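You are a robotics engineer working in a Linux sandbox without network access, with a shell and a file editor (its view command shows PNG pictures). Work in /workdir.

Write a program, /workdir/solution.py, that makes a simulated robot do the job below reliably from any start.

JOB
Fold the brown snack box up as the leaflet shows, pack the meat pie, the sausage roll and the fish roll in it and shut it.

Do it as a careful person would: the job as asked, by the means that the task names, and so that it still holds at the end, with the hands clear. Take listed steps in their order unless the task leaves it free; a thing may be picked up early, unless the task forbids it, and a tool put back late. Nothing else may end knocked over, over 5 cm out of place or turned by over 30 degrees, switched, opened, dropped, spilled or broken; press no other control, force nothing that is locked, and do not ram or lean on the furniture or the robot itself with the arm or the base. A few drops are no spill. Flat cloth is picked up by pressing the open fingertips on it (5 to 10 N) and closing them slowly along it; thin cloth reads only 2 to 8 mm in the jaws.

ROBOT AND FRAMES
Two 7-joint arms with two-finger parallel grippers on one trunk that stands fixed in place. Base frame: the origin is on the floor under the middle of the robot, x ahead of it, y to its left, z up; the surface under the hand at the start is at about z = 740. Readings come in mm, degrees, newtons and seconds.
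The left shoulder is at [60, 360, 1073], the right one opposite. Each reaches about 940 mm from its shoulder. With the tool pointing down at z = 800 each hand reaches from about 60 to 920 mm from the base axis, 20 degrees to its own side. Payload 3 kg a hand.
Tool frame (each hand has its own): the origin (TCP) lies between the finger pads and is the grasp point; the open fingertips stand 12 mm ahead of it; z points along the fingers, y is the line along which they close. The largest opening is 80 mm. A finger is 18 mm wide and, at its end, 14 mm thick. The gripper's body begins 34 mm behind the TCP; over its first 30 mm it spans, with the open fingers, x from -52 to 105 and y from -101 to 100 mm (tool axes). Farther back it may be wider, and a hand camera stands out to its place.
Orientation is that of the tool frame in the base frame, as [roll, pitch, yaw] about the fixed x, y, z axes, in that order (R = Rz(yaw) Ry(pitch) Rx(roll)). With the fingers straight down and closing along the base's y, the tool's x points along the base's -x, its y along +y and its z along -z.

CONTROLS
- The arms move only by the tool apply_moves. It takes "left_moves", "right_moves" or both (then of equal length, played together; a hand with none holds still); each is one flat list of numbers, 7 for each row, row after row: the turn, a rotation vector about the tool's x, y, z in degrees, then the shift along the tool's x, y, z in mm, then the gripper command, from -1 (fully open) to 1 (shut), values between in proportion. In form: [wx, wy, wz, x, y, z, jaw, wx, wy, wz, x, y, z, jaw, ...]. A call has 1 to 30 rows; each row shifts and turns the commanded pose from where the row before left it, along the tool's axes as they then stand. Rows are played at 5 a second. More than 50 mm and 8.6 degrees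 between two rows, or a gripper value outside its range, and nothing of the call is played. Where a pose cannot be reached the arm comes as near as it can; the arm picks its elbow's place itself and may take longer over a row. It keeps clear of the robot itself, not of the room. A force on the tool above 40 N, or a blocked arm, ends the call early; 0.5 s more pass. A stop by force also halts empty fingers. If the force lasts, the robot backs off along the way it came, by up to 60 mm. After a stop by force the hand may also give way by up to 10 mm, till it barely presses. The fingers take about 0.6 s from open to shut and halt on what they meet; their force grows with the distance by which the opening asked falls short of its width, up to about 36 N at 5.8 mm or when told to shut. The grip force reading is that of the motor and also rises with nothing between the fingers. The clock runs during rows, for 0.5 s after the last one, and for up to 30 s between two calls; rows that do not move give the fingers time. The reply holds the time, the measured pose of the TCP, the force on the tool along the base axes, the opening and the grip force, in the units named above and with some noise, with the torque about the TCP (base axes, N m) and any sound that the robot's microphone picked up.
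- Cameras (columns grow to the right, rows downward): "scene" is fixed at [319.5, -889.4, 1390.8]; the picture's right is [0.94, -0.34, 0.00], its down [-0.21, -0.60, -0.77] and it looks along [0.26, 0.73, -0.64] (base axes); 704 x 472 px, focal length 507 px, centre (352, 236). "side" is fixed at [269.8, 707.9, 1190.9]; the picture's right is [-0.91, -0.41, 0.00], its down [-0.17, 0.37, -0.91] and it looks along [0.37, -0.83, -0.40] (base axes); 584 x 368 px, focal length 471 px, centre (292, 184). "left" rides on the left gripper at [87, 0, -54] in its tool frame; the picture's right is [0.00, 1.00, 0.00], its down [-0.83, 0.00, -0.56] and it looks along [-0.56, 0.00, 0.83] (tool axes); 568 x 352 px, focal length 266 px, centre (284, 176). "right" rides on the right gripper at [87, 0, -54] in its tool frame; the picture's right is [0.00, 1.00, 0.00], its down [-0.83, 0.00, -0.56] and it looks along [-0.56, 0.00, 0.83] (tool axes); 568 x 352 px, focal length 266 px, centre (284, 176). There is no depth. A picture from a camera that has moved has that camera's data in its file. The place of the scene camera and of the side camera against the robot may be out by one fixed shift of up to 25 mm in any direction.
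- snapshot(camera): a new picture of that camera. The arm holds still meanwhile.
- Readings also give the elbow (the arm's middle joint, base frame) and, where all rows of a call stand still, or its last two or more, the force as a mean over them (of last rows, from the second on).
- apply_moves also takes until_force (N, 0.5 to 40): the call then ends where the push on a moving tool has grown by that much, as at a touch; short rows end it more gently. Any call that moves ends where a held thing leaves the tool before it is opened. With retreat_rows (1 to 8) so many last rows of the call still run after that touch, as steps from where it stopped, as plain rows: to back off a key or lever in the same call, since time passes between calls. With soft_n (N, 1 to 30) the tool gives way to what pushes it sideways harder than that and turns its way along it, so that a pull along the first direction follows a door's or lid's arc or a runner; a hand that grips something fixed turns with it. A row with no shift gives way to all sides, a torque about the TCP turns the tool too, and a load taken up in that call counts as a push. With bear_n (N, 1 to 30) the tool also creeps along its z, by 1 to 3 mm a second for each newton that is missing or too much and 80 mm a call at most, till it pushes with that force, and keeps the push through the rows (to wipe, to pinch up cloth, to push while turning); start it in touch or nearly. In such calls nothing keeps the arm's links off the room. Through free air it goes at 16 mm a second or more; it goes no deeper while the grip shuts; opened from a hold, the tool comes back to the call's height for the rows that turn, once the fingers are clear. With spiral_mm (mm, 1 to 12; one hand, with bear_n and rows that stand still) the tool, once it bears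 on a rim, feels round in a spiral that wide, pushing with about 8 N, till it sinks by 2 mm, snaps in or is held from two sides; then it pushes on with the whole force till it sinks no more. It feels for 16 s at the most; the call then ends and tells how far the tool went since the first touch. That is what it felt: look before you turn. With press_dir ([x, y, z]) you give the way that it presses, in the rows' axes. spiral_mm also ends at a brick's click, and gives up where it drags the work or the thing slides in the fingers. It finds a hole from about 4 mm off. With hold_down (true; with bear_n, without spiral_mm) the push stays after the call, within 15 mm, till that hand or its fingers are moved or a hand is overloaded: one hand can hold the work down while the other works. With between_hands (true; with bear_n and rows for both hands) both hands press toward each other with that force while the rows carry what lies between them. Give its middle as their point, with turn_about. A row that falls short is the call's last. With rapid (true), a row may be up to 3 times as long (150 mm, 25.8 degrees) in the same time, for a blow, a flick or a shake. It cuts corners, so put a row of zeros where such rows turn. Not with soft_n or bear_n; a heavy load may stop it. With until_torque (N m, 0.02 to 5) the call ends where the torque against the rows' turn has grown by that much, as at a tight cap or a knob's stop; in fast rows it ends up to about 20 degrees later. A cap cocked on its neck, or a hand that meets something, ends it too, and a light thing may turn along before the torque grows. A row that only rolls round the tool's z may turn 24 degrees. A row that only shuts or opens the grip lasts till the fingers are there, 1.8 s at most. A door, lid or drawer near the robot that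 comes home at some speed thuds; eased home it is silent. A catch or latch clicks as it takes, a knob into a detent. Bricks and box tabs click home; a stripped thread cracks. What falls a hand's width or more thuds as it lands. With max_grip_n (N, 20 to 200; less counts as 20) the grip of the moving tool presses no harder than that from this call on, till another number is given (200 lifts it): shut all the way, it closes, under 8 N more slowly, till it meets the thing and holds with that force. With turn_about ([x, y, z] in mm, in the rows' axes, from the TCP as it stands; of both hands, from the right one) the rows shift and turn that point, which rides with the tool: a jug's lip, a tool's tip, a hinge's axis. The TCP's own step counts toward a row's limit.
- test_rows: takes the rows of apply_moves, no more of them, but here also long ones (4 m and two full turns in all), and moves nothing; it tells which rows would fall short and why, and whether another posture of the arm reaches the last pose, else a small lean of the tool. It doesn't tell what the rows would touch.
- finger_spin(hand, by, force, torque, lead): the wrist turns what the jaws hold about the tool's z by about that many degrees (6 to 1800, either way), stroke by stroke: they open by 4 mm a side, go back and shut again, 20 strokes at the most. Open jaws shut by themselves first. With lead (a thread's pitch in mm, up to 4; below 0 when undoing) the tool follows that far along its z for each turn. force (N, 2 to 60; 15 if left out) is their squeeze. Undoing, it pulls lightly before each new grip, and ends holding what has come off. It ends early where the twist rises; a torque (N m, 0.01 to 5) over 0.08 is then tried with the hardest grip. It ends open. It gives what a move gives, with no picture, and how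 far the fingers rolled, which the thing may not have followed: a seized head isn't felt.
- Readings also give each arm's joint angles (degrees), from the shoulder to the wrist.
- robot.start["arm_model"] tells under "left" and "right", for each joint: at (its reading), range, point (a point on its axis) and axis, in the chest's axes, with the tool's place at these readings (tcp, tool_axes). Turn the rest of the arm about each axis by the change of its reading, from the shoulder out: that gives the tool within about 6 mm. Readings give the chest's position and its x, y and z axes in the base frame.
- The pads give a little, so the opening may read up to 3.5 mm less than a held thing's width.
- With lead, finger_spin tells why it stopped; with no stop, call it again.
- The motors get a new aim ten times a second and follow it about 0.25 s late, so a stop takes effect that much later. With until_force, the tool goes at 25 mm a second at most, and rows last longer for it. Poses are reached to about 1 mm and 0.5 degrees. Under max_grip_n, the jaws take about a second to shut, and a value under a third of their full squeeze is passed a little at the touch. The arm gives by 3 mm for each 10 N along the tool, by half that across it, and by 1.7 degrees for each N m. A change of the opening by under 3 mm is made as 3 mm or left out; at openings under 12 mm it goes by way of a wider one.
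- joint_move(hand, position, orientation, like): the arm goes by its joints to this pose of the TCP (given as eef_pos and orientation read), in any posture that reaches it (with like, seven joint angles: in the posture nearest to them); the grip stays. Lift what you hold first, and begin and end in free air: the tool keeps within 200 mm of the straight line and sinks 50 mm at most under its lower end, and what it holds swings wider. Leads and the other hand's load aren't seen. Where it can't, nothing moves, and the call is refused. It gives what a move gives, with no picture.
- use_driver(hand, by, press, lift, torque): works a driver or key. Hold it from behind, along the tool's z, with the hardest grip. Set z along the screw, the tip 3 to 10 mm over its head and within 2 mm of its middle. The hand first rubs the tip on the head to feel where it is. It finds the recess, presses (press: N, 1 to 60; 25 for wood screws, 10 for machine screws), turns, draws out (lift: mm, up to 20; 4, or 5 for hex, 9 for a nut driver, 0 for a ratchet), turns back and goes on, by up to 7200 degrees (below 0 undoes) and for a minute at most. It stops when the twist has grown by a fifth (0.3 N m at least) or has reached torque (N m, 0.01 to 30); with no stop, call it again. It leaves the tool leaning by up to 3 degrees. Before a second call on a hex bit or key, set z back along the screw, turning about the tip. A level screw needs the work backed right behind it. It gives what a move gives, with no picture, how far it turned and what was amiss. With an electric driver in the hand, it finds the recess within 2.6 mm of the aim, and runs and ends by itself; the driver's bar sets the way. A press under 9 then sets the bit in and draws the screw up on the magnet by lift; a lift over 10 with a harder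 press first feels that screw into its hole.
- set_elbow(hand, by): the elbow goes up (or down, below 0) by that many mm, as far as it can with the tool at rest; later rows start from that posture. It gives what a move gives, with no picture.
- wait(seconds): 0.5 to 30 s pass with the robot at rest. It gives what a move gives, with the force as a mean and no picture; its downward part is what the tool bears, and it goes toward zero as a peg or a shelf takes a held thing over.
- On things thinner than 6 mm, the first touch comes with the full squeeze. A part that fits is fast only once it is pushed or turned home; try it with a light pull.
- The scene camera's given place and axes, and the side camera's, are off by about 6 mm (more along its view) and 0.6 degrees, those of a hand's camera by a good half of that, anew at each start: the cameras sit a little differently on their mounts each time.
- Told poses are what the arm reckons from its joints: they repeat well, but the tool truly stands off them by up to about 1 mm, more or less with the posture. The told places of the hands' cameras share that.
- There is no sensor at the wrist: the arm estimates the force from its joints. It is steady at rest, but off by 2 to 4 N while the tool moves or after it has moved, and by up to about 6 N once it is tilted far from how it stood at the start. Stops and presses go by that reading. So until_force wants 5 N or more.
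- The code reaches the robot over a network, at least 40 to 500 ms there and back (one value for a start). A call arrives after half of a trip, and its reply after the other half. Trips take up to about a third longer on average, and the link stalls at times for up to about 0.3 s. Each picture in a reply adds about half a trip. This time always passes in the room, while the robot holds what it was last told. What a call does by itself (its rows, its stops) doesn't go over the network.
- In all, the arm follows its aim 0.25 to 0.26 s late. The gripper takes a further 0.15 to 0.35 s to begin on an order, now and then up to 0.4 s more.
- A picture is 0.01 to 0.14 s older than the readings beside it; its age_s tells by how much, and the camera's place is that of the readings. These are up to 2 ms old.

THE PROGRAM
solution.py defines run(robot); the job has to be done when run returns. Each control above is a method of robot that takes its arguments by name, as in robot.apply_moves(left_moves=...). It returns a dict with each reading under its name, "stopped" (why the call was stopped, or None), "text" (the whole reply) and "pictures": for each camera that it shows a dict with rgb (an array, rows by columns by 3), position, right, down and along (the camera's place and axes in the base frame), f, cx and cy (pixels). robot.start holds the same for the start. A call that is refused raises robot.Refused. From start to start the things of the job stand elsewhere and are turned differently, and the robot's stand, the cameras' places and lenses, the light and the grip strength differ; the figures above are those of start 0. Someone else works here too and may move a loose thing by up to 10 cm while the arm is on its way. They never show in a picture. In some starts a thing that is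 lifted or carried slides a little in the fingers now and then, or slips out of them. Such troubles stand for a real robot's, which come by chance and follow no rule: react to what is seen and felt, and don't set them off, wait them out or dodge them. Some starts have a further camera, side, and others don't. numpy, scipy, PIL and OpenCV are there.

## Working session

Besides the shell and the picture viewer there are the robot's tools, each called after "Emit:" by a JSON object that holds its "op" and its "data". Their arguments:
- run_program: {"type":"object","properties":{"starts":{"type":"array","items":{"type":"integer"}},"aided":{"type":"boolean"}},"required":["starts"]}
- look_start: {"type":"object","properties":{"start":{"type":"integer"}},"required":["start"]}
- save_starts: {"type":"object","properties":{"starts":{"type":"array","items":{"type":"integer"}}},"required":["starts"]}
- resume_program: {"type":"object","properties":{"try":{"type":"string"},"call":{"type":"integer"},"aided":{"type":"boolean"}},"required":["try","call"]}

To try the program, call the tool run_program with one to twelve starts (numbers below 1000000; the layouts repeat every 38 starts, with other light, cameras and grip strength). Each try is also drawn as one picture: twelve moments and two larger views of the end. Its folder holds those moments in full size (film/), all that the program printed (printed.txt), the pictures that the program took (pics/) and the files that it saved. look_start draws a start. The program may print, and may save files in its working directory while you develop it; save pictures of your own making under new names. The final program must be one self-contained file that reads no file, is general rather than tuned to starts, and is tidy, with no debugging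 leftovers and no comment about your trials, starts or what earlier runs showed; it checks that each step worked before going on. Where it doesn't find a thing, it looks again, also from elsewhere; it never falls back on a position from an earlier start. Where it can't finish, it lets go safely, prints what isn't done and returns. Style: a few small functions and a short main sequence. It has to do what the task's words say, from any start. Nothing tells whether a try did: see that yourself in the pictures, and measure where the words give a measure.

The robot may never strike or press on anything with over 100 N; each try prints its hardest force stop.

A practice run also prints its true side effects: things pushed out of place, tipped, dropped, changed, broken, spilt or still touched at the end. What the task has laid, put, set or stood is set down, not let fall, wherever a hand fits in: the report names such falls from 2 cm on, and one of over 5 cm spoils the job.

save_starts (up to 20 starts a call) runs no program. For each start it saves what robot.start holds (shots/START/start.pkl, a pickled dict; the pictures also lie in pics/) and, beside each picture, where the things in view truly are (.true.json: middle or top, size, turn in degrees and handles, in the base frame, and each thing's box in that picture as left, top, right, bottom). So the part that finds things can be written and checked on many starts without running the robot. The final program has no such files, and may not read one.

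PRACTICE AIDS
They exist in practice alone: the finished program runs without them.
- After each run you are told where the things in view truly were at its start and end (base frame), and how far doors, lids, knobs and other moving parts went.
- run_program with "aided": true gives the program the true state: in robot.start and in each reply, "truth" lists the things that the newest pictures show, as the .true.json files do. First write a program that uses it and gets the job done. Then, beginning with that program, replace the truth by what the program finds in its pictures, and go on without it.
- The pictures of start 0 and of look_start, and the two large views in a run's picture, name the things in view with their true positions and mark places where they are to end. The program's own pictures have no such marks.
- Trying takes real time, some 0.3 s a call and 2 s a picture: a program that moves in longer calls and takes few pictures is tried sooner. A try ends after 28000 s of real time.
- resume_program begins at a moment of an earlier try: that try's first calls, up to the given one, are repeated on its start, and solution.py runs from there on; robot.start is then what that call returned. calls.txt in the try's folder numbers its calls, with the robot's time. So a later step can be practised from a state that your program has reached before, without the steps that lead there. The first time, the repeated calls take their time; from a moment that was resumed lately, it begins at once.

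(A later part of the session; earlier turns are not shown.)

```bash
cd /workdir; cat src/c_pastry.py src/d_motion.py
```

```text
def blobs(view, state):
    """The pastry-like things in a view, each as its place (x, y, way of its length) and its width."""
    box = view.cover(outlines(state)) > 0
    yellow = cv2.GaussianBlur(view.rgb[..., 0] - view.rgb[..., 2], (0, 0), 1)
    card = np.median(yellow[box & view.warm]) if (box & view.warm).any() else 0
    near_box = ndimage.binary_dilation(box, iterations=4)
    mask = ndimage.binary_fill_holes(view.warm & np.where(near_box, yellow > 1.45 * card, view.table > 0))
    labels, _ = ndimage.label(ndimage.binary_opening(mask, iterations=2))
    found = []
    for k in np.flatnonzero(np.bincount(labels.ravel())[1:] > 80) + 1:
        blob = labels == k
        ring = ndimage.binary_dilation(blob, iterations=6) & ~ndimage.binary_dilation(blob, iterations=3)
        middle, (length, width), way = cv2.minAreaRect(view.ground(np.argwhere(blob)[:, ::-1], 12).astype(np.float32))
        if width > length:
            length, width, way = width, length, way + 90
        if (view.green | near_box)[ring].mean() > 0.5 and 80 < length < 160 and 20 < width < 85:
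            found.append((np.array([*middle, (way + 90) % 180 - 90]), width))
    return found


# ---------------------------------------------------------------- moving

DOWN = np.diag([-1., 1, -1])
BASE = np.zeros(3)


def pose(x, y, z, yaw, rx=0., ry=0., gap=0.):
    """The middle of the fingertips, the hand's turn about the vertical, its lean about x and y, and its opening."""
    return np.array([x, y, z, yaw, rx, ry, gap], float)


def axes_of(p):
    return turn(p[4], p[5]) @ turn(z=p[3]) @ DOWN


def tcp_of(p):
    return p[:3] + TABLE - 12 * axes_of(p)[:, 2]


def in_base(p, frame):
    return np.r_[placed(p[:2], frame), p[2], p[3] + frame[2], placed(p[4:6], (0, 0, frame[2])), p[6]]


def moved(p, x=0, y=0, z=0, back=0, gap=None):
    return np.r_[p[:3] + (x, y, z) - back * axes_of(p)[:, 2], p[3:6], p[6] if gap is None else gap]


def level(p, z):
    """The pose with the lowest corner of its fingertips at the height z."""
    return moved(p, z=z - p[2] + np.abs(axes_of(p)[2, :2]) @ (9, 14 + p[6] / 2))


def tipped(p, pivot, tilt, share=1.):
    """The pose swung about a level axis; the hand's own lean follows by this share."""
    return np.r_[pivot + turn(*tilt) @ (p[:3] - pivot), p[3], p[4:6] + share * np.asarray(tilt), p[6]]


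def row(start, end):
    axes = axes_of(start)
    spin = Rotation.from_matrix(axes.T @ axes_of(end)).as_rotvec(degrees=True)
    return [*spin, *axes.T @ (tcp_of(end) - tcp_of(start)), np.clip(1 - end[6] / 40, -1, 1)]


class Arms:
    """Plays ways made of poses. `aim` holds both hands' commanded poses, in the base frame."""

    def __init__(self, robot):
        self.robot, self.reading, self.clicks = robot, robot.start, 0
        self.aim = np.array([pose(0, 0, 0, 0, gap=80)] * 2)
        self.aim = self.measured()

    def measured(self):
        poses = self.aim.copy()
        for hand, p in zip(HANDS, poses):
            axes = Rotation.from_euler('xyz', self.reading[hand + '_orientation'], degrees=True).as_matrix()
            p[:3] = self.reading[hand + '_eef_pos'] + 12 * axes[:, 2] - TABLE
            x, y, z = axes[:, 2]
            p[4:6] = np.degrees(np.arctan2(np.hypot(x, y), -z)) * np.array([y, -x]) / (np.hypot(x, y) + 1e-9)
            x, y, _ = turn(p[4], p[5]).T @ -axes[:, 0]
            p[3] += (np.degrees(np.arctan2(y, x)) - p[3] + 180) % 360 - 180
        return poses

    def split(self, goals, step):
        """Cut the way from the aim through the goals into rows."""
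        path, last = [], self.aim
        for goal in goals:
            change = goal - last
            need = max(np.linalg.norm(change[:, :3], axis=1).max() / step,
                       np.linalg.norm(change[:, 3:6], axis=1).max() / 8, 1)
            rows = np.linspace(last, goal, int(np.ceil(need - 1e-6)) + 1)[1:]
            rows[:, :, 6] = goal[:, 6]
            path += list(rows)
            last = goal
        return path

    def play(self, path, **guard):
        poses = np.array([self.aim] + path)
        moves = {hand + '_moves': [float(v) for a, b in zip(poses[:-1, k], poses[1:, k]) for v in row(a, b)]
                 for k, hand in enumerate(HANDS)}
        self.reading, self.aim = self.robot.apply_moves(**moves, **guard), path[-1]
        self.clicks += self.reading['text'].count('click')
        stop = self.reading['stopped'] or re.search('hand out of reach.*', self.reading['text'])
        if stop:
            self.aim = self.measured()
        return stop and (stop if isinstance(stop, str) else stop.group())

    def go(self, frame, left=(), right=(), step=40, **guard):
        """Move both hands together through their poses. Returns False where the guard ended the move at a touch."""
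        ways = [[in_base(p, frame) for p in way] or [aim] for way, aim in zip((left, right), self.aim)]
        goals = [np.array([way[min(k, len(way) - 1)] for way in ways]) for k in range(max(map(len, ways)))]
        path, restarts = self.split(goals, step), 0
        while path:
            stop = self.play(path[:30], **guard)
            if not stop:
                path = path[30:]
            elif 'held thing' in stop and restarts < 6:  # the jaws also report this as they settle on card or pastry
                path = self.split(path[int(re.search(r'row (\d+)', self.reading['text']).group(1)) - 1:], step)
                restarts += 1
            elif guard and 'reach' not in stop:
                return False
            else:
                raise Failed(stop)
        return True

    def swing(self, hand, frame, p, posture=None):
        """Go by the joints, to come out in this posture, or else in the usual one with the elbow a little outward."""
        k, p = HANDS.index(hand), in_base(p, frame)
        if posture is None:
            x, y = p[:2] - SHOULDER[hand]
            side = 2 * k - 1
            bearing = np.degrees(np.arctan2(side * y, x))
            posture = bearing - 20, 25, 20, 115, -10, 70, bearing - side * p[3]
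        orientation = Rotation.from_matrix(axes_of(p)).as_euler('xyz', degrees=True)
        self.reading = self.robot.joint_move(hand=hand, position=tcp_of(p).tolist(), orientation=orientation.tolist(),
                                             like=[float(v) for v in posture])
        self.aim[k, :6] = p[:6]
        self.aim = self.measured()

    def rise(self, z):
        self.go(BASE, *([moved(p, z=max(z - p[2], 0))] for p in self.aim))

    def holds_card(self, hand):
        return 1 < self.reading[hand + '_opening'] < 6


class Section:
    """An upright plane across a crease: u runs from (x, y) along `way`, and the hand leans that way."""

    def __init__(self, x, y, way, yaw, length=0., offset=9):
        self.origin, self.way, self.yaw, self.length, self.offset = np.array([x, y]), way, yaw, length, offset

    def at(self, u, z, lean, offset=None, gap=0):
        """The pose whose fingertips have their middle `offset` further out than the point (u, z)."""
        du, dz = unit(-lean) * (self.offset if offset is None else offset)
        return pose(*self.origin + (u + du) * unit(self.way), z + dz, self.yaw, *lean * unit(self.way + 90), gap)

    def on(self, angle, lean=25, bite=10):
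        """The side of the fingers against the panel folded to `angle`, their tips `bite` in from its edge."""
        edge = self.length * unit(angle) + HALF * unit(angle - 90) + (0, HALF)
        return self.at(*edge - bite * unit(max(angle, 90 - lean)), lean)


# ---------------------------------------------------------------- keeping track of the box

HOME = {'left': pose(-100, 150, 220, -90, gap=80), 'right': pose(20, -280, 250, 90, gap=80)}
OVERVIEW = pose(410, 230, 380, 0, gap=80), pose(410, -230, 380, 0, gap=80)


def within_reach(hand, p, reach=740):
    out = p[:2] - SHOULDER[hand]
    return moved(p, *out * min(reach / np.linalg.norm(out) - 1, 0))


class Cell(Arms):
    """The arms and what their cameras have found out: the table's edge, and the box's place and creases."""

    def __init__(self, robot):
        super().__init__(robot)
        self.mounts = {hand: np.zeros(6) for hand in HANDS}
        self.box = np.zeros(3 + len(CREASES))
        self.edge = None

    def move(self, left=(), right=(), **options):
        return self.go(self.box[:3], left, right, **options)

    def angle(self, crease):
        return self.box[3 + CREASES.index(crease)]

    def view(self, hand):
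        return View(hand, self.robot.snapshot(camera=hand)['pictures'][hand], self.mounts[hand])

    def views_from(self, left, right):
        self.rise(130)
        self.go(BASE, [within_reach('left', left)] * 2, [within_reach('right', right)] * 2)
        return [self.view(hand) for hand in HANDS]

    def fit(self, views, expected):
        """Follow the box from its last state; the creases in `expected` may have come to any angle."""
        state = self.box.copy()
        slack = np.r_[30, 30, 10, np.where(np.abs(state[3:]) > 4, 2, 0.5)]
        places = {3 + CREASES.index(crease): angle for crease, angle in expected.items()}
        state[list(places)], slack[list(places)] = list(places.values()), 5
        state = settle(views, state)
        for k, angle in places.items():
            trials = [np.r_[state[:k], angle + off, state[k + 1:]] for off in np.arange(-angle - 20, 110 - angle, 4)]
            state = max([state] + trials, key=lambda trial: overlap(views, trial) - 6 * abs(trial[k] - angle))
        return fit_edges(views, settle(views, state), slack)

    def look(self, expected=None):
        """Find the box anew, from above its two ends or else from higher up."""
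        expected = expected or {}
        views = self.views_from(*(in_base(HOME[hand], self.box[:3]) for hand in HANDS))
        state, support = self.fit(views, expected)
        if support < 70:
            views += self.views_from(*OVERVIEW)
            self.box = search(views, state)
            state, support = self.fit(views, expected)
        if support < 70:
            raise Failed('the box is not to be seen')
        self.box = state
```

```bash
cd /workdir; cat src/e_steps.py
```

```text
def survey(cell):
    """Find the flat card and the table's edge, and learn from the card how the cameras sit on the hands."""
    views = cell.views_from(*OVERVIEW)
    state = search(views, cell.box)
    x, y = min(state[0], 570), state[1]
    for left, right in ((0, -90), (-180, 0), (-90, 90)):
        views += cell.views_from(pose(x, y + 110, 220, left, gap=80), pose(x, y - 250, 220, right, gap=80))
    slack = np.r_[50, 50, 20, np.full(len(CREASES), 0.05)]
    for calibrate in (False, True, True):
        state, support = fit_edges(views, state, slack, calibrate)
    if support < 500:
        raise Failed('the flat card is not to be seen')
    cell.box = state
    cell.edge = min(np.percentile(view.ground(np.argwhere(view.green)[:, ::-1], 0)[:, 0], 0.1) for view in views[-2:])


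# ---------------------------------------------------------------- moving the box about

def is_at(cell, goal, slack):
    return (np.abs(cell.box[:3] - goal) < slack).all()


def edge_goal(cell):
    return np.array([cell.edge + 108, np.clip(cell.box[1], -190, -110), 0])


def push_card(cell, goal):
    """Push the flat card toward the robot with a finger in the inner corner at each end of its far side."""
    fingers = {'left': level(pose(98, 171.5, 0, 0, ry=-15), 0.5), 'right': level(pose(90.5, -349.5, 0, 0, ry=-15), 0.5)}
    start = cell.box[:3]
    beyond = np.linalg.norm(placed(fingers['left'][:2], start) - SHOULDER['left']) - 820
    if beyond > 0:
        fingers = {'right': fingers['left']}
        goal = np.r_[placed((-0.5 * (beyond + 40), 0), start), start[2] + (beyond + 40) / 6.2]
    spots = {hand: moved(p, x=7, y=np.sign(p[1]) * 4) for hand, p in fingers.items()}
    cell.move(**{hand: [moved(p, z=110), moved(p, z=35)] for hand, p in spots.items()})
    if cell.move(**{hand: [moved(p, z=5), moved(p, z=2), p] for hand, p in spots.items()}, until_force=12):
        frames = np.linspace(start, goal, 12)
        cell.go(BASE, **{hand: [in_base(p, frame) for frame in frames] for hand, p in fingers.items()}, step=9)
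        cell.go(goal, **{hand: [moved(p, z=2), moved(p, z=20)] for hand, p in spots.items()})


def bring_to_edge(cell):
    """Lay the flat card along the table's edge, with its near side wall hanging over."""
    for _ in range(4):
        push_card(cell, edge_goal(cell))
        cell.look()
        if is_at(cell, (cell.edge + 85, -150, 0), (40, 105, 7)):
            return
    raise Failed('the card does not lie along the edge')


WALL_GRIP = pose(-91.5, 50, 32, -90, rx=-12)


def take_wall(cell, hand, grip, gap=36, **other):
    """Close a hand on a standing wall, while the other one takes its own way."""
    above = moved(grip, back=55, gap=gap)
    cell.move(**{hand: [level(above, 130), above, moved(grip, gap=gap), grip, grip]}, **other)
    if not cell.holds_card(hand):
        raise Failed('no card between the fingers')


def leave_wall(grip, gap=30):
    return [moved(grip, gap=gap)] * 2 + [moved(grip, back=60, gap=gap)]


def shift(cell, x, y, angle=0):
    """Slide the box by its near wall to where the arms can do the next fold."""
    goal = np.array([x, y, angle], float)
    for _ in range(3):
        if is_at(cell, goal, (18, 22, 5)):
            return
        take_wall(cell, 'left', WALL_GRIP)
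        frames = np.linspace(cell.box[:3], goal, int(np.abs(goal - cell.box[:3]) @ (1, 1, 5) / 20) + 2)
        cell.go(BASE, [in_base(moved(WALL_GRIP, z=1.5), frame) for frame in frames])
        cell.box[:3] = goal
        cell.move([WALL_GRIP, *leave_wall(WALL_GRIP)])
        cell.look()
    raise Failed('the box does not stay where it is put')


# ---------------------------------------------------------------- folding

def hover(holder):
    return [level(holder, z) for z in (130, 70, 30, 15, 10, 7)]


def press(holder, z=-2.5):
    """Down onto the card; the arm gives, so that the depth sets the force."""
    return [level(holder, h) for h in (5.6, 4.8, 4, 3.2, *np.linspace(2.4, z, 5))]


def unpress(holder):
    return [level(holder, 2), level(holder, 7)]


def sweep(cell, way, back):
    """Fold a panel too far with the right hand, hold it till the crease takes the bend, and let it come back."""
    cell.move(right=way + [way[-1]] * 18, step=6)
    cell.move(right=back, step=20)


def arc(panel, start, end, step=4):
    poses = [panel.on(angle) for angle in np.linspace(start, end, int(abs(end - start) / step) + 1)]
    return [moved(p, z=max(6.2 - p[2], 0)) if start else p for p in poses]


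def sweep_side(cell, side, holder, start):
    way = arc(side, start, 158)
    outside = moved(way[0], *22 * unit(side.way))
    cell.move(hover(holder), [level(outside, 130), moved(outside, z=50), outside])
    cell.move(press(holder, -3))
    sweep(cell, way, arc(side, 150, 78, 8) + [side.at(35, 90, 25)])


def fold_near_side(cell):
    sweep_side(cell, Section(-91.5, 5, 180, 0, 53.2), pose(30, 75, 0, -180, rx=-12), 0)


def break_crease(cell, hands, grip, holder, depth, pivot, tilt, share):
    """Raise a panel that lies too flat to get under: hold it down and tip the rest of the box up about its crease."""
    lifter, presser = hands
    take_wall(cell, lifter, grip, **{presser: hover(holder)})
    cell.move(**{presser: press(holder, depth)})
    way = [tipped(grip, pivot, part, share) for part in np.linspace((0, 0), tilt, 16)]
    cell.move(**{lifter: way[1:] + [way[-1]] * 15})
    cell.move(**{lifter: way[:6:-1] + [way[6]] * 3 + way[6::-1] + leave_wall(grip, 36),
                 presser: [level(holder, depth)] * 9 + unpress(holder) + [level(holder, 40)]})


def work_place(cell):
    x = max(495, cell.edge + 60)
    return x, -115 - 0.5 * (x - 495)


def crease_inner_wall(cell):
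    shift(cell, *work_place(cell))
    break_crease(cell, ('right', 'left'), pose(-93.5, -58, 35, 90, rx=20), pose(35, 157, 0, -90), -1.5,
                 (0, 149.5, HALF), (-48, 0), 0.7)


def fold_far_side(cell):
    if cell.angle('far side') < 9:
        shift(cell, *work_place(cell))
        break_crease(cell, ('left', 'right'), pose(-94, 70, 38, -90, ry=-4), pose(108, -75, 0, 180, ry=20), -0.5,
                     (91.5, 0, HALF), (0, 44), 0.65)
        cell.look({'far side': 16})
    sweep_side(cell, Section(91.5, -35, 0, 180, 53.2), pose(-25, 35, 0, 0, rx=-12), 15)


def turn_ear(cell, hands, holder, sx, sy):
    """Take an ear of a standing side and turn it in about its upright crease."""
    turner, presser = hands

    def at(angle):
        spot = placed((2 * sx, 45 * sy), (91.5 * sx, 93.2 * sy, angle * sx * sy))
        return pose(*spot, 25, sx * sy * (0.88 * angle - 86))
    take_wall(cell, turner, at(-16), 40, **{presser: [level(holder, 7)]})
    cell.move(**{presser: press(holder)})
    angles = *np.linspace(-16, 156, 21), *[156] * 15, *np.linspace(156, 85, 9)
    cell.move(**{turner: [at(angle) for angle in angles]})
    cell.move(**{turner: leave_wall(at(85), 24), presser: unpress(holder)})


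def turn_ears(cell, hands, holder, end, sy):
    cell.move(**{hands[1]: hover(holder)[:3]})
    for side, sx in (('far', 1), ('near', -1)):
        if cell.angle(f'{side} {end} ear') < 30:
            turn_ear(cell, hands, holder, sx, sy)


def turn_front_ears(cell):
    turn_ears(cell, ('left', 'right'), pose(0, -180, 0, 90), 'front', 1)


def turn_back_ears(cell):
    turn_ears(cell, ('right', 'left'), pose(0, 134, 0, -90, rx=-10), 'back', -1)


LID_HOLDER = pose(0, -230, 0, 90, rx=10)
FRONT = Section(0, 0, 90, 0)


def fold_inner_wall(cell):
    wall = Section(0, 149.5, 90, 0, 59.5, offset=14)

    def on(angle):
        p = wall.on(angle, 6, np.interp(angle, (0, 20, 70, 100), (5, 12, 12, 16)))
        return moved(p, z=max(4.5 - p[2], 0))
    outside = moved(on(8), y=14)
    cell.move([level(outside, 130), moved(outside, z=30), moved(outside, z=5), moved(on(8), y=10)], hover(LID_HOLDER))
    cell.move(right=press(LID_HOLDER, -3))
    cell.move([on(angle) for angle in range(8, 153, 4)] + [on(152)] * 15, step=5)
    cell.move([on(angle) for angle in range(145, 80, -10)] + [FRONT.at(182, 85, 0, 0)], step=12)


def raise_front_wall(cell):
    def grip(front, inner):
        y, z = (96.5, HALF) + 53 * unit(front) + 50 * unit(front + inner)
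        return moved(pose(0, y, z, 0, rx=0.55 * (front + inner - 90)), back=-8)
    take_wall(cell, 'left', grip(0, 85), 40, right=hover(LID_HOLDER))
    cell.move(right=press(LID_HOLDER, -3.5))
    angles = *np.linspace((0, 85), (88, 55), 25), *[(88, 55)] * 15, *np.linspace((88, 55), (50, 80), 9)
    cell.move([grip(*pair) for pair in angles] + leave_wall(grip(50, 80)))


def roll_inner_wall(cell):
    """Straddle the two walls, roll the inner one over and down, and squeeze till its tabs click into the floor."""
    def jaws(y, z, lean, gap):
        return FRONT.at(y, z, lean, -gap / 2, gap)
    keys = [((142, 39, 20, 80), 0), ((96, 42, 25, 80), 12), ((97, 42, 42, 80), 5), ((97, 42, 42, 48), 8),
            ((97, 39, 12, 40), 2), ((97, 32, 0, 36), 1), ((97, 13, 0, 36), 5), ((97, 13, 0, 26), 3),
            ((97.5, 14, 0, 18), 2), ((98, 15, 0, 11), 2), ((98, 15, 0, 7), 1)]
    cell.move([jaws(150, 130, 15, 80), jaws(150, 60, 20, 80), jaws(*keys[0][0])], hover(LID_HOLDER))
    cell.move(right=press(LID_HOLDER))
    cell.clicks = 0
    cell.move([jaws(*key) for (a, _), (b, n) in zip(keys, keys[1:]) for key in np.linspace(a, b, n + 1)[1:]], step=8)
    for x in (0, 0, 45, -45):
        squeeze = pose(x, 92, 13, 0)
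        cell.move([moved(squeeze, gap=34 * (x != 0))] + [squeeze] * 8 + [moved(squeeze, gap=34)] * 3, step=15)
        if cell.clicks >= 2:
            return
    raise Failed('the tabs did not click')


def hold_by_wall(depth):
    return [moved(WALL_GRIP, z=-z) for z in range(1, depth + 1)]


def tuck_back_ears(cell):
    """The ears have sprung back; now that the sides are locked, push them well in, out of the back wall's way."""
    shift(cell, max(560, cell.edge + 100), -10)
    take_wall(cell, 'left', WALL_GRIP)
    cell.move(hold_by_wall(3))
    for sx in (1, -1):
        def at(angle):
            spot = placed((HALF * sx, -46), (91.5 * sx, -93.2, -angle * sx)) - (14 * sx, 9)
            return pose(*spot, 36, 90, rx=12)
        cell.move(right=[level(at(62), 100)] + [at(angle) for angle in np.linspace(62, 170, 15)] + [at(170)] * 15
                  + [at(angle) for angle in np.linspace(170, 86, 7)] + [level(at(86), 90)])
    cell.move([WALL_GRIP, *leave_wall(WALL_GRIP)])


def raise_back_wall(cell):
    """Tip the box forward to get a finger under the lid's end, and swing lid and back wall up as one."""
    back = Section(0, -96.6, -90, -90, 280.4)

    def on(angle):
        return back.on(angle, np.interp(angle, (25, 70), (55, 20)), 22)
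    tips = [tipped(WALL_GRIP, (0, 97.85, 0), (-angle, 0)) for angle in (0, 2, 4, 6, 8)]
    outside = moved(on(9), y=-35, z=3)
    take_wall(cell, 'left', WALL_GRIP, right=[pose(0, -400, 170, -90, rx=30), moved(outside, z=60), outside])
    cell.move(tips + tips[-1:])
    cell.move(right=[on(9)], step=8)
    cell.move(tips[::-1] + hold_by_wall(6))
    cell.move(right=[on(angle) for angle in (*np.linspace(9, 93, 34), *[93] * 10, *range(88, 59, -5))]
              + [moved(on(60), y=-90), moved(on(60), y=-90, z=50)])
    cell.move([WALL_GRIP, *leave_wall(WALL_GRIP)], [pose(0, -350, 280, 0)])


def fold_on_lid(cell, panel, holder, top, depth=-6, posture=None):
    """Press the lid down flat, with a finger of the other hand under the panel, and sweep the panel over."""
    def on_lid(angle):
        y, z = (-96.6, HALF) + (-96.6 - holder[1]) * unit(180 - angle) + HALF * unit(90 - angle)
        return level(moved(holder, y=y - holder[1]), z + 1)
    way = arc(panel, 15, top)
    outside = moved(way[0], *20 * unit(panel.way))
    high = pose(*outside[:2], 220, panel.yaw)
    waiting = pose(holder[0], -20, 220, holder[3])
    if posture:
        cell.move([waiting], [pose(*HOME['right'][:4])])
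        cell.swing('right', cell.box[:3], high, posture)
    cell.move([waiting], [high, moved(high, z=-85), moved(outside, z=15)])
    cell.move([moved(on_lid(36), z=60)] + [on_lid(angle) for angle in range(36, 8, -3)])
    cell.move(right=[(outside + way[0]) / 2, way[0]])
    cell.move([on_lid(angle) for angle in range(8, 0, -1)] + press(holder, depth))
    away = panel.at(70, 100, 0)
    sweep(cell, way, arc(panel, top - 8, top / 2, 8) + [panel.at(40, 70, 10), away, moved(away, y=-110, z=110)])
    cell.move([on_lid(angle) for angle in (0, 2, 6, 12, 20, 28, 36)] + [level(on_lid(36), 200), waiting])
    if posture:
        cell.swing('right', cell.box[:3], HOME['right'])


def fold_near_wing(cell):
    shift(cell, max(497, cell.edge + 35), 0, 36)
    fold_on_lid(cell, Section(-87.1, -238, 180, 0, 44.5), pose(25, -220, 0, -180, rx=-12), 170,
                posture=(-80, 65, 85, 140, -80, 60, 15))


def fold_far_wing(cell):
    shift(cell, max(500, cell.edge + 55), -25)
    fold_on_lid(cell, Section(87.1, -240, 0, 180, 44.5), pose(-25, -220, 0, 0, rx=-12), 170)


def fold_flap(cell):
    """Only so far that the flap keeps its spring: that is what holds the lid shut."""
    fold_on_lid(cell, Section(0, -332.6, -90, 90, 44), pose(0, -220, 0, -90, rx=-12), 103, depth=-3.8)
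```

```bash
cd /workdir; cat src/f_pack.py src/g_main.py src/z_debug.py
```

```text
# ---------------------------------------------------------------- pastries

PASTRIES = {  # width, the opening that holds it without a dent, and its place in the box
    'meat pie': (57, 50, (-37, 19, 90)),
    'sausage roll': (38, 35, (46, 19, 90)),
    'fish roll': (30, 27, (9, -60, 0))}


def footprint(place, length=115, width=55):
    return placed(np.mgrid[-0.5:0.5:11j, -0.5:0.5:9j].reshape(2, -1).T * (length, width), place)


def offset(place, other):
    """How far the other place is off: along, across and turned."""
    return np.abs([*placed(other[:2] - place[:2], (0, 0, -place[2])), (other[2] - place[2] + 90) % 180 - 90])


def grasp_at(place, gap):
    """The grasp in a pastry's frame. Far from the shoulder the hand has to lean back to get there."""
    x, y = SHOULDER['left'] - place[:2]
    lean = np.degrees(np.arcsin(np.clip((np.hypot(x, y) - 790) / 219, 0, 0.4)))
    grasp = pose(0, 0, 6, 0, *lean * unit(np.degrees(np.arctan2(y, x)) - place[2] + 90), gap)
    return max(grasp, level(grasp, 1), key=lambda p: p[2])


def vantage_views(cell):
    for x, y in ((0, 250), (60, 450), (0, 0), (200, 250)):
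        cell.rise(130)
        cell.go(BASE, [pose(cell.edge + x, y, 380, 0, gap=80)] * 2)
        yield cell.view('left')


def sight(cell, place):
    """The kind and place of the pastry nearest to where one is expected."""
    seen = [blob for blob in blobs(cell.view('left'), cell.box) if np.linalg.norm(blob[0][:2] - place[:2]) < 130]
    if not seen:
        return None, place
    found, width = min(seen, key=lambda blob: np.linalg.norm(blob[0][:2] - place[:2]))
    found[2] = place[2] + (found[2] - place[2] + 90) % 180 - 90
    return min(PASTRIES, key=lambda kind: abs(PASTRIES[kind][0] + 2 - width)), found


def close_in(cell, place, kinds):
    """Come down over a pastry of one of these kinds, aiming anew till it is seen right under the open jaws."""
    for _ in range(4):
        cell.go(place, [level(grasp_at(place, 80), 150)] * 2)
        kind, found = sight(cell, place)
        if kind not in kinds:
            break
        if (offset(place, found) < (30, 30, 20)).all():
            grasp = grasp_at(found, PASTRIES[kind][0] + 18)
            cell.go(found, [level(grasp, 110), level(grasp, 62)])
            cell.go(found, [level(grasp, 42)] * 2, until_force=6)
            check, place = sight(cell, found)
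            cell.go(found, [level(grasp, 42)])
            if check and (offset(found, place) < (14, 6, 8)).all():
                return kind, (found + place) / 2
            cell.rise(130)
        else:
            place = found
    return None, place


def expect_hold(cell, kind):
    if cell.reading['left_finger_force'] < 0.45:
        raise Failed(f'the {kind} is not in the fingers')


def carry(cell, kind, place, goal, height, floor):
    """Take a pastry from under the jaws, carry it at this height and set it down on a floor of that height."""
    width, gap, _ = PASTRIES[kind]
    grasp = grasp_at(place, width + 18)
    if not cell.go(place, [level(grasp, 42), grasp, grasp], until_force=6):
        if cell.aim[0, 2] > grasp[2] + 7:
            raise Failed(f'something is in the way beside the {kind}')
        grasp[2] = cell.aim[0, 2] + 1.5
    grasp[6] = gap
    cell.go(place, [grasp])
    expect_hold(cell, kind)
    cell.go(place, [moved(grasp, z=z) for z in (3, 8, 16, height)], step=15)
    expect_hold(cell, kind)
    frames = np.linspace(place, goal, int(max(np.abs(goal - place) / (18, 18, 5))) + 2)
    cell.go(BASE, [in_base(moved(grasp, z=height), frame) for frame in frames])
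    expect_hold(cell, kind)
    cell.go(goal, [moved(grasp, z=floor + 2)], until_force=6)
    loose = moved(cell.aim[0], gap=width + 7)
    cell.go(BASE, [loose, loose, level(loose, 80)], step=20)


def work_zone(cell):
    """The part of the table that the card and the hands go over while the box is folded."""
    far = max(500, cell.edge + 105) + 210
    card = np.vstack(outlines(cell.box))[:, :2]
    corners = [(300, -600), (far, -600), (far, 150), (300, 150), placed((125, 195), cell.box[:3])]
    return cv2.convexHull(np.vstack([card, corners]).astype(np.float32))


def in_the_way(place, zone, margin):
    near = max(cv2.pointPolygonTest(zone, point.tolist(), True) for point in footprint(place)) > -margin
    return near or np.linalg.norm(place[:2] - SHOULDER['left']) > 815 - 2 * margin


def parking_spot(view, place, zone):
    spots = np.insert(np.mgrid[400:880:12, 0:660:12].reshape(2, -1).T, 2, np.copysign(90, place[2]), axis=1)
    for spot in spots[np.linalg.norm(spots[:, :2] - place[:2], axis=1).argsort()]:
        ground = np.insert(footprint(spot, 140, 112), 2, 0, axis=1)
        if sample(view.green, view.project(ground)).min() > 0.5 and not in_the_way(spot, zone, 38):
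            return spot.astype(float)
    raise Failed('there is no free spot on the table')


def clear_table(cell):
    """Set aside the pastries that lie where the card has to go, or too far off to be packed with the hand upright."""
    zone = work_zone(cell)
    for _ in range(7):
        for view in vantage_views(cell):
            places = [place for place, _ in blobs(view, cell.box)]
            if len(places) >= len(PASTRIES):
                break
        blocking = [place for place in places if in_the_way(place, zone, 18)]
        if not blocking:
            return
        kind, place = close_in(cell, max(blocking, key=lambda place: place[1]), PASTRIES)
        if kind:
            carry(cell, kind, place, parking_spot(view, place, zone), 33, 0)
    raise Failed('a pastry is still in the way')


def fetch(cell, kind):
    for view in vantage_views(cell):
        for place, _ in sorted(blobs(view, cell.box), key=lambda blob: abs(blob[1] - PASTRIES[kind][0] - 4)):
            found, place = close_in(cell, place, [kind])
            if found:
                return place
    raise Failed(f'the {kind} is not to be seen')


def pack(cell, kind):
    shift(cell, max(500, cell.edge + 105), -25)
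    cell.move(right=[pose(20, -420, 250, 90, gap=80)])
    place = fetch(cell, kind)
    x, y, angle = PASTRIES[kind][2]
    slot = np.r_[placed((x, y), cell.box[:3]), cell.box[2] + np.copysign(angle, place[2])]
    carry(cell, kind, place, slot, 68, 2 * HALF)
    cell.go(slot, [pose(0, 0, 150, 0, gap=80)] * 2)
    seen, place = sight(cell, slot)
    if seen != kind or (offset(slot, place) > (12, 8, 12)).any():
        raise Failed(f'the {kind} does not lie in its place')


# ---------------------------------------------------------------- shutting

def lid_point(angle, s, off=0.):
    """(y, z) of the lid's outer face, s from its crease, with the back wall upright."""
    return (-96.4, 54.35) + s * unit(90 - angle) + (HALF + off) * unit(180 - angle)


def on_lid_back(angle, off=0):
    s = np.interp(angle, (0, 42, 60), (165, 90, 55))
    return Section(0, 0, 90, 90).at(*lid_point(angle, s, off), -np.interp(angle, (0, 30), (38, 28)), -9)


def on_flap(lid, flap, s=25, off=0):
    point = lid_point(lid, 183, -HALF) + s * unit(90 - lid - flap) + (HALF + off) * unit(180 - lid - flap)
    return Section(0, 0, 90, -90).at(*point, 22)


def astride_lid(angle, out=0, up=0, gap=60):
    """Open jaws over the box's back edge: one finger steadies the back wall and the other one bears on the lid."""
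    rest = 90 - angle
    lean = rest + np.degrees(np.arcsin((unit(rest) @ (12.35, 0.9) + HALF) / gap))
    return FRONT.at(-97 - out, 42 + up, -lean, gap / 2, gap)


def swing_lid_over(cell):
    lid = Section(0, -96.6, -90, 90, 236)
    way = [lid.on(angle, np.interp(angle, (25, 70), (55, 35)), 18) for angle in np.linspace(17, 90, 22)]
    grip = pose(91.5, 55, 38, -90, rx=-38)
    take_wall(cell, 'left', grip, 24,
              right=[pose(0, -420, 230, 90, rx=20), moved(way[0], y=-70, z=60), moved(way[0], y=-50), way[0]])
    cell.move([moved(grip, z=-z) for z in (1, 2, 3)])
    cell.move(right=way + [on_lid_back(angle) for angle in np.linspace(0, 42, 15)])
    clear = moved(grip, back=35, gap=24)
    cell.move([grip, *leave_wall(grip, 24)[:2], clear, moved(clear, y=90, z=20, gap=0), pose(0, 160, 140, -90, rx=-22)])
    cell.move(right=[on_lid_back(angle) for angle in (*np.linspace(42, 60, 9), *[60] * 5)])


def shut_lid(cell):
    """Swing the lid over, steer its flap in behind the front wall, and press it home."""
    swing_lid_over(cell)
    cell.move([on_flap(60, 58, off=off) for off in (25, 8, 2)] + [on_flap(60, 66), on_flap(60, 75)])
    cell.move(right=[moved(on_lid_back(60), y=-20, z=25), astride_lid(57, 25, 45), astride_lid(57, 12, 8),
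                     astride_lid(58, 4), astride_lid(60), astride_lid(60)])
    course = ((61, 83, 25), (62, 90, 27), (64, 96, 29), (66, 102, 30), (68, 104, 30), (70, 105, 30), (72, 105, 30),
              (74, 105, 30), (76, 105, 30), (78, 103, 26), (80, 100, 21), (82, 97, 15))
    cell.move([on_flap(*key) for key in course], [astride_lid(key[0]) for key in course], step=4)
    cell.move([on_flap(82, 97, 15, off) for off in (2, 4, 8, 16)] + [pose(0, 160, 90, -90, rx=-22)])
    cell.move(right=[astride_lid(angle) for angle in (*range(83, 93), *[92] * 15, 90, 86)]
              + [astride_lid(82, 3), astride_lid(80, 15, 10), astride_lid(80, 40, 100)])


# ---------------------------------------------------------------- the job

def ears(side, angle):
    return {f'{side} {end} ear': angle for end in ('front', 'back')}


STEPS = [  # what is done, how, and the angles at which the creases should rest after it
    ('find the card', survey, None),
    ('clear the table', clear_table, None),
    ('lay the card along the edge', bring_to_edge, None),
    ('fold up the near side', fold_near_side, {'near side': 86, **ears('near', -19)}),
    ('loosen the crease of the inner wall', crease_inner_wall, {'inner wall': 16}),
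    ('fold up the far side', fold_far_side, {'far side': 86, **ears('far', -18)}),
    ('turn in the front ears', turn_front_ears, {'near front ear': 80, 'far front ear': 80}),
    ('turn in the back ears', turn_back_ears, {'near back ear': 80, 'far back ear': 80}),
    ('fold the inner wall', fold_inner_wall, {'inner wall': 84}),
    ('raise the front wall', raise_front_wall, {'front wall': 49, 'inner wall': 82}),
    ('roll the inner wall over', roll_inner_wall, {'front wall': 90, 'inner wall': 180}),
    ('tuck in the back ears', tuck_back_ears, {'near back ear': 96, 'far back ear': 96}),
    ('raise the back wall', raise_back_wall, {'back wall': 26}),
    ('fold the near wing', fold_near_wing, {'back wall': 24, 'near wing': 95}),
    ('fold the far wing', fold_far_wing, {'back wall': 24, 'far wing': 95}),
    ('fold the flap', fold_flap, {'back wall': 24, 'flap': 58}),
    ('pack the meat pie', partial(pack, kind='meat pie'), None),
    ('pack the sausage roll', partial(pack, kind='sausage roll'), None),
    ('pack the fish roll', partial(pack, kind='fish roll'), {}),
    ('shut the lid', shut_lid, {'back wall': 90, 'lid': 90, 'flap': 90})]


def attempt(cell, name, action, expected):
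    """Do a step and check it; where it went wrong, let go, look at how things stand and try again."""
    for _ in range(3):
        try:
            action(cell)
            if expected is not None:
                cell.look(expected)
            wrong = [crease for crease in expected or () if abs(cell.angle(crease) - expected[crease]) > 14]
            if not wrong:
                return True
            print(f'Could not {name}: the {wrong[0]} stands at {cell.angle(wrong[0]):.0f} degrees.')
        except (Failed, cell.robot.Refused) as trouble:
            print(f'Could not {name}: {trouble}.')
            recover(cell, expected)
    return False


def recover(cell, expected):
    with contextlib.suppress(Failed, cell.robot.Refused):
        cell.go(BASE, *([moved(p, gap=max(p[6], 24))] * 2 + [moved(p, back=40, gap=max(p[6], 24))] for p in cell.aim))
    with contextlib.suppress(Failed, cell.robot.Refused):
        cell.look(expected)


def run(robot):
    cell = Cell(robot)
    for k, step in enumerate(STEPS):
        if not attempt(cell, *step):
            print('Not done:', ', '.join(name for name, *_ in STEPS[k:]) + '.')
            return
    print('The box is folded, packed and shut.')


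# ================= DEBUG
import pickle, time
np.set_printoptions(precision=1, suppress=True, linewidth=170)
TN = {'near side': 'right side', 'far side': 'left side', 'front wall': 'front wall', 'back wall': 'back wall', 'lid': 'lid', 'flap': 'lid flap',
      'near wing': 'right lid wing', 'far wing': 'left lid wing', 'near front ear': 'right front ear', 'far front ear': 'left front ear',
      'near back ear': 'right back ear', 'far back ear': 'left back ear'}
LOG = []; TRUTH = {}; LOGF = open('log.txt', 'w')
def dlog(*a): print(*a, file=LOGF, flush=True)
def trueframe(T):
    if 'brown snack box' not in T: return None
    A = [(0, 0)]; B = [T['brown snack box']['centre'][:2]]
    for k, v in {'back wall': (0, -96.5), 'front wall': (0, 96.5), 'right side': (-91.5, 0), 'left side': (91.5, 0)}.items():
        if k in T: A.append(v); B.append(T[k]['pivot'][:2])
    A = np.array(A, float); B = np.array(B, float); a = A-A.mean(0); b = B-B.mean(0)
    th = np.degrees(np.arctan2((a[:, 0]*b[:, 1]-a[:, 1]*b[:, 0]).sum(), (a*b).sum())) if len(A) > 1 else T['brown snack box']['yaw'] % 360-180
    return np.r_[B.mean(0)-turn(z=th)[:2, :2] @ A.mean(0), th]
def _view(self, hand):
    r = self.robot.snapshot(camera=hand); T = {t['name'].replace('brown snack box ', ''): t for t in r.get('truth') or []}
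    TRUTH.update(T); LOG.append(dict(hand=hand, picture=r['pictures'][hand], truth=T, box=self.box.copy(), mount=self.mounts[hand].copy(), clock=self.reading['clock'], step=STEP[0], aim=self.aim.copy()))
    return View(hand, r['pictures'][hand], self.mounts[hand])
Cell.view = _view
def report(cell, tag):
    tf = trueframe(TRUTH); o = []
    for c in CREASES:
        t = TRUTH.get(TN.get(c), {}).get('now')
        if c == 'inner wall' and 'wall top' in TRUTH and c in TRUTH: t = TRUTH['wall top']['now']+TRUTH[c]['now']
        if abs(cell.angle(c)) > 2 or abs(t or 0) > 2: o.append(''.join(w[0] for w in c.split())+('l' if c in ('flap', 'front wall') else '')+f'={cell.angle(c):.0f}/'+(f'{t:.0f}' if t is not None else '?'))
    dlog(f"  [{cell.reading['clock']:.0f}] {tag} {cell.box[:3]} err {cell.box[:3]-tf if tf is not None else None} n={SUP[0]}", *o, 'q', *(np.round(cell.reading[h+'_joint angles']).astype(int).tolist() for h in HANDS))
SUP = [0]; STEP = ['']; _fe = fit_edges
def fit_edges(*a):
    r = _fe(*a); SUP[0] = r[1]; return r
_look = Cell.look
def look(self, expected=None):
    TRUTH.clear(); _look(self, expected); report(self, 'look')
Cell.look = look
_play = Arms.play; NC = [0]
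def play(self, path, **guard):
    s = _play(self, path, **guard); r = self.reading
    extra = [l for l in r['text'].split('\n') if not l.startswith(('clock', 'left_', 'right_', 'chest', 'stops so')) and 'joints allow' not in l]
    e = (self.measured()-path[-1])[:, :3]
    if extra or np.abs(e).max() > 5 or VERBOSE: dlog(f"    [{r['clock']:.1f}] L{path[-1][0]} e{e[0]} F{np.array(r['left_force'])} {r['left_opening']}/{r['left_finger_force']} R{path[-1][1]} e{e[1]} F{np.array(r['right_force'])} {r['right_opening']}/{r['right_finger_force']}", *extra)
    return s
Arms.play = play
_sight = sight
def sight(cell, place):
    TRUTH.clear(); k, p = _sight(cell, place); t = TRUTH.get(k)
    dlog(f"  [{cell.reading['clock']:.0f}] sight z={cell.aim[0,2]:.0f} {k} {p} off {offset(place, p)}", t and f"err {placed(p[:2]-t['centre'][:2], (0,0,-cell.aim[0,3]))} {(p[2]-t['yaw']+90)%180-90:.0f}")
    return k, p
_eh = expect_hold
def expect_hold(cell, kind):
    dlog('    hold', kind, cell.reading['left_opening'], cell.reading['left_finger_force'], cell.aim[0]); _eh(cell, kind)
_attempt = attempt
def attempt(cell, name, action, expected):
    STEP[0] = name; dlog(f"[{cell.reading['clock']:.0f}] {name}")
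    def once(c):
        TRIES[0] += 1
        if TRIES[0] > MAXTRIES: raise SystemExit
        try: action(c)
        except (Failed, c.robot.Refused) as e: dlog('  FAILED', e); raise
    TRIES = [0]
    ok = _attempt(cell, name, once, expected)
    if action is survey: report(cell, 'survey'); dlog('  edge', cell.edge, cell.mounts)
    STATES.append((name, cell.reading['clock'], cell.box.copy(), cell.edge, {h: m.copy() for h, m in cell.mounts.items()}, cell.aim.copy()))
    if name == LAST: raise SystemExit
    return ok
STATES = []; _run = run
def run(robot):
    try:
        if RESUME:
            cell = Cell(robot); name, _, cell.box, cell.edge, cell.mounts, cell.aim = RESUME; cell.aim = cell.measured()
            names = [s[0] for s in STEPS]
            for step in STEPS[names.index(name)+1:]:
                if not attempt(cell, *step): break
        else: _run(robot)
    except SystemExit: pass
    finally: pickle.dump((LOG, STATES), open('log.pkl', 'wb'))
```

```bash
cd /workdir; python mk.py last="near side" tries=1
```

```text
1096 lines
```

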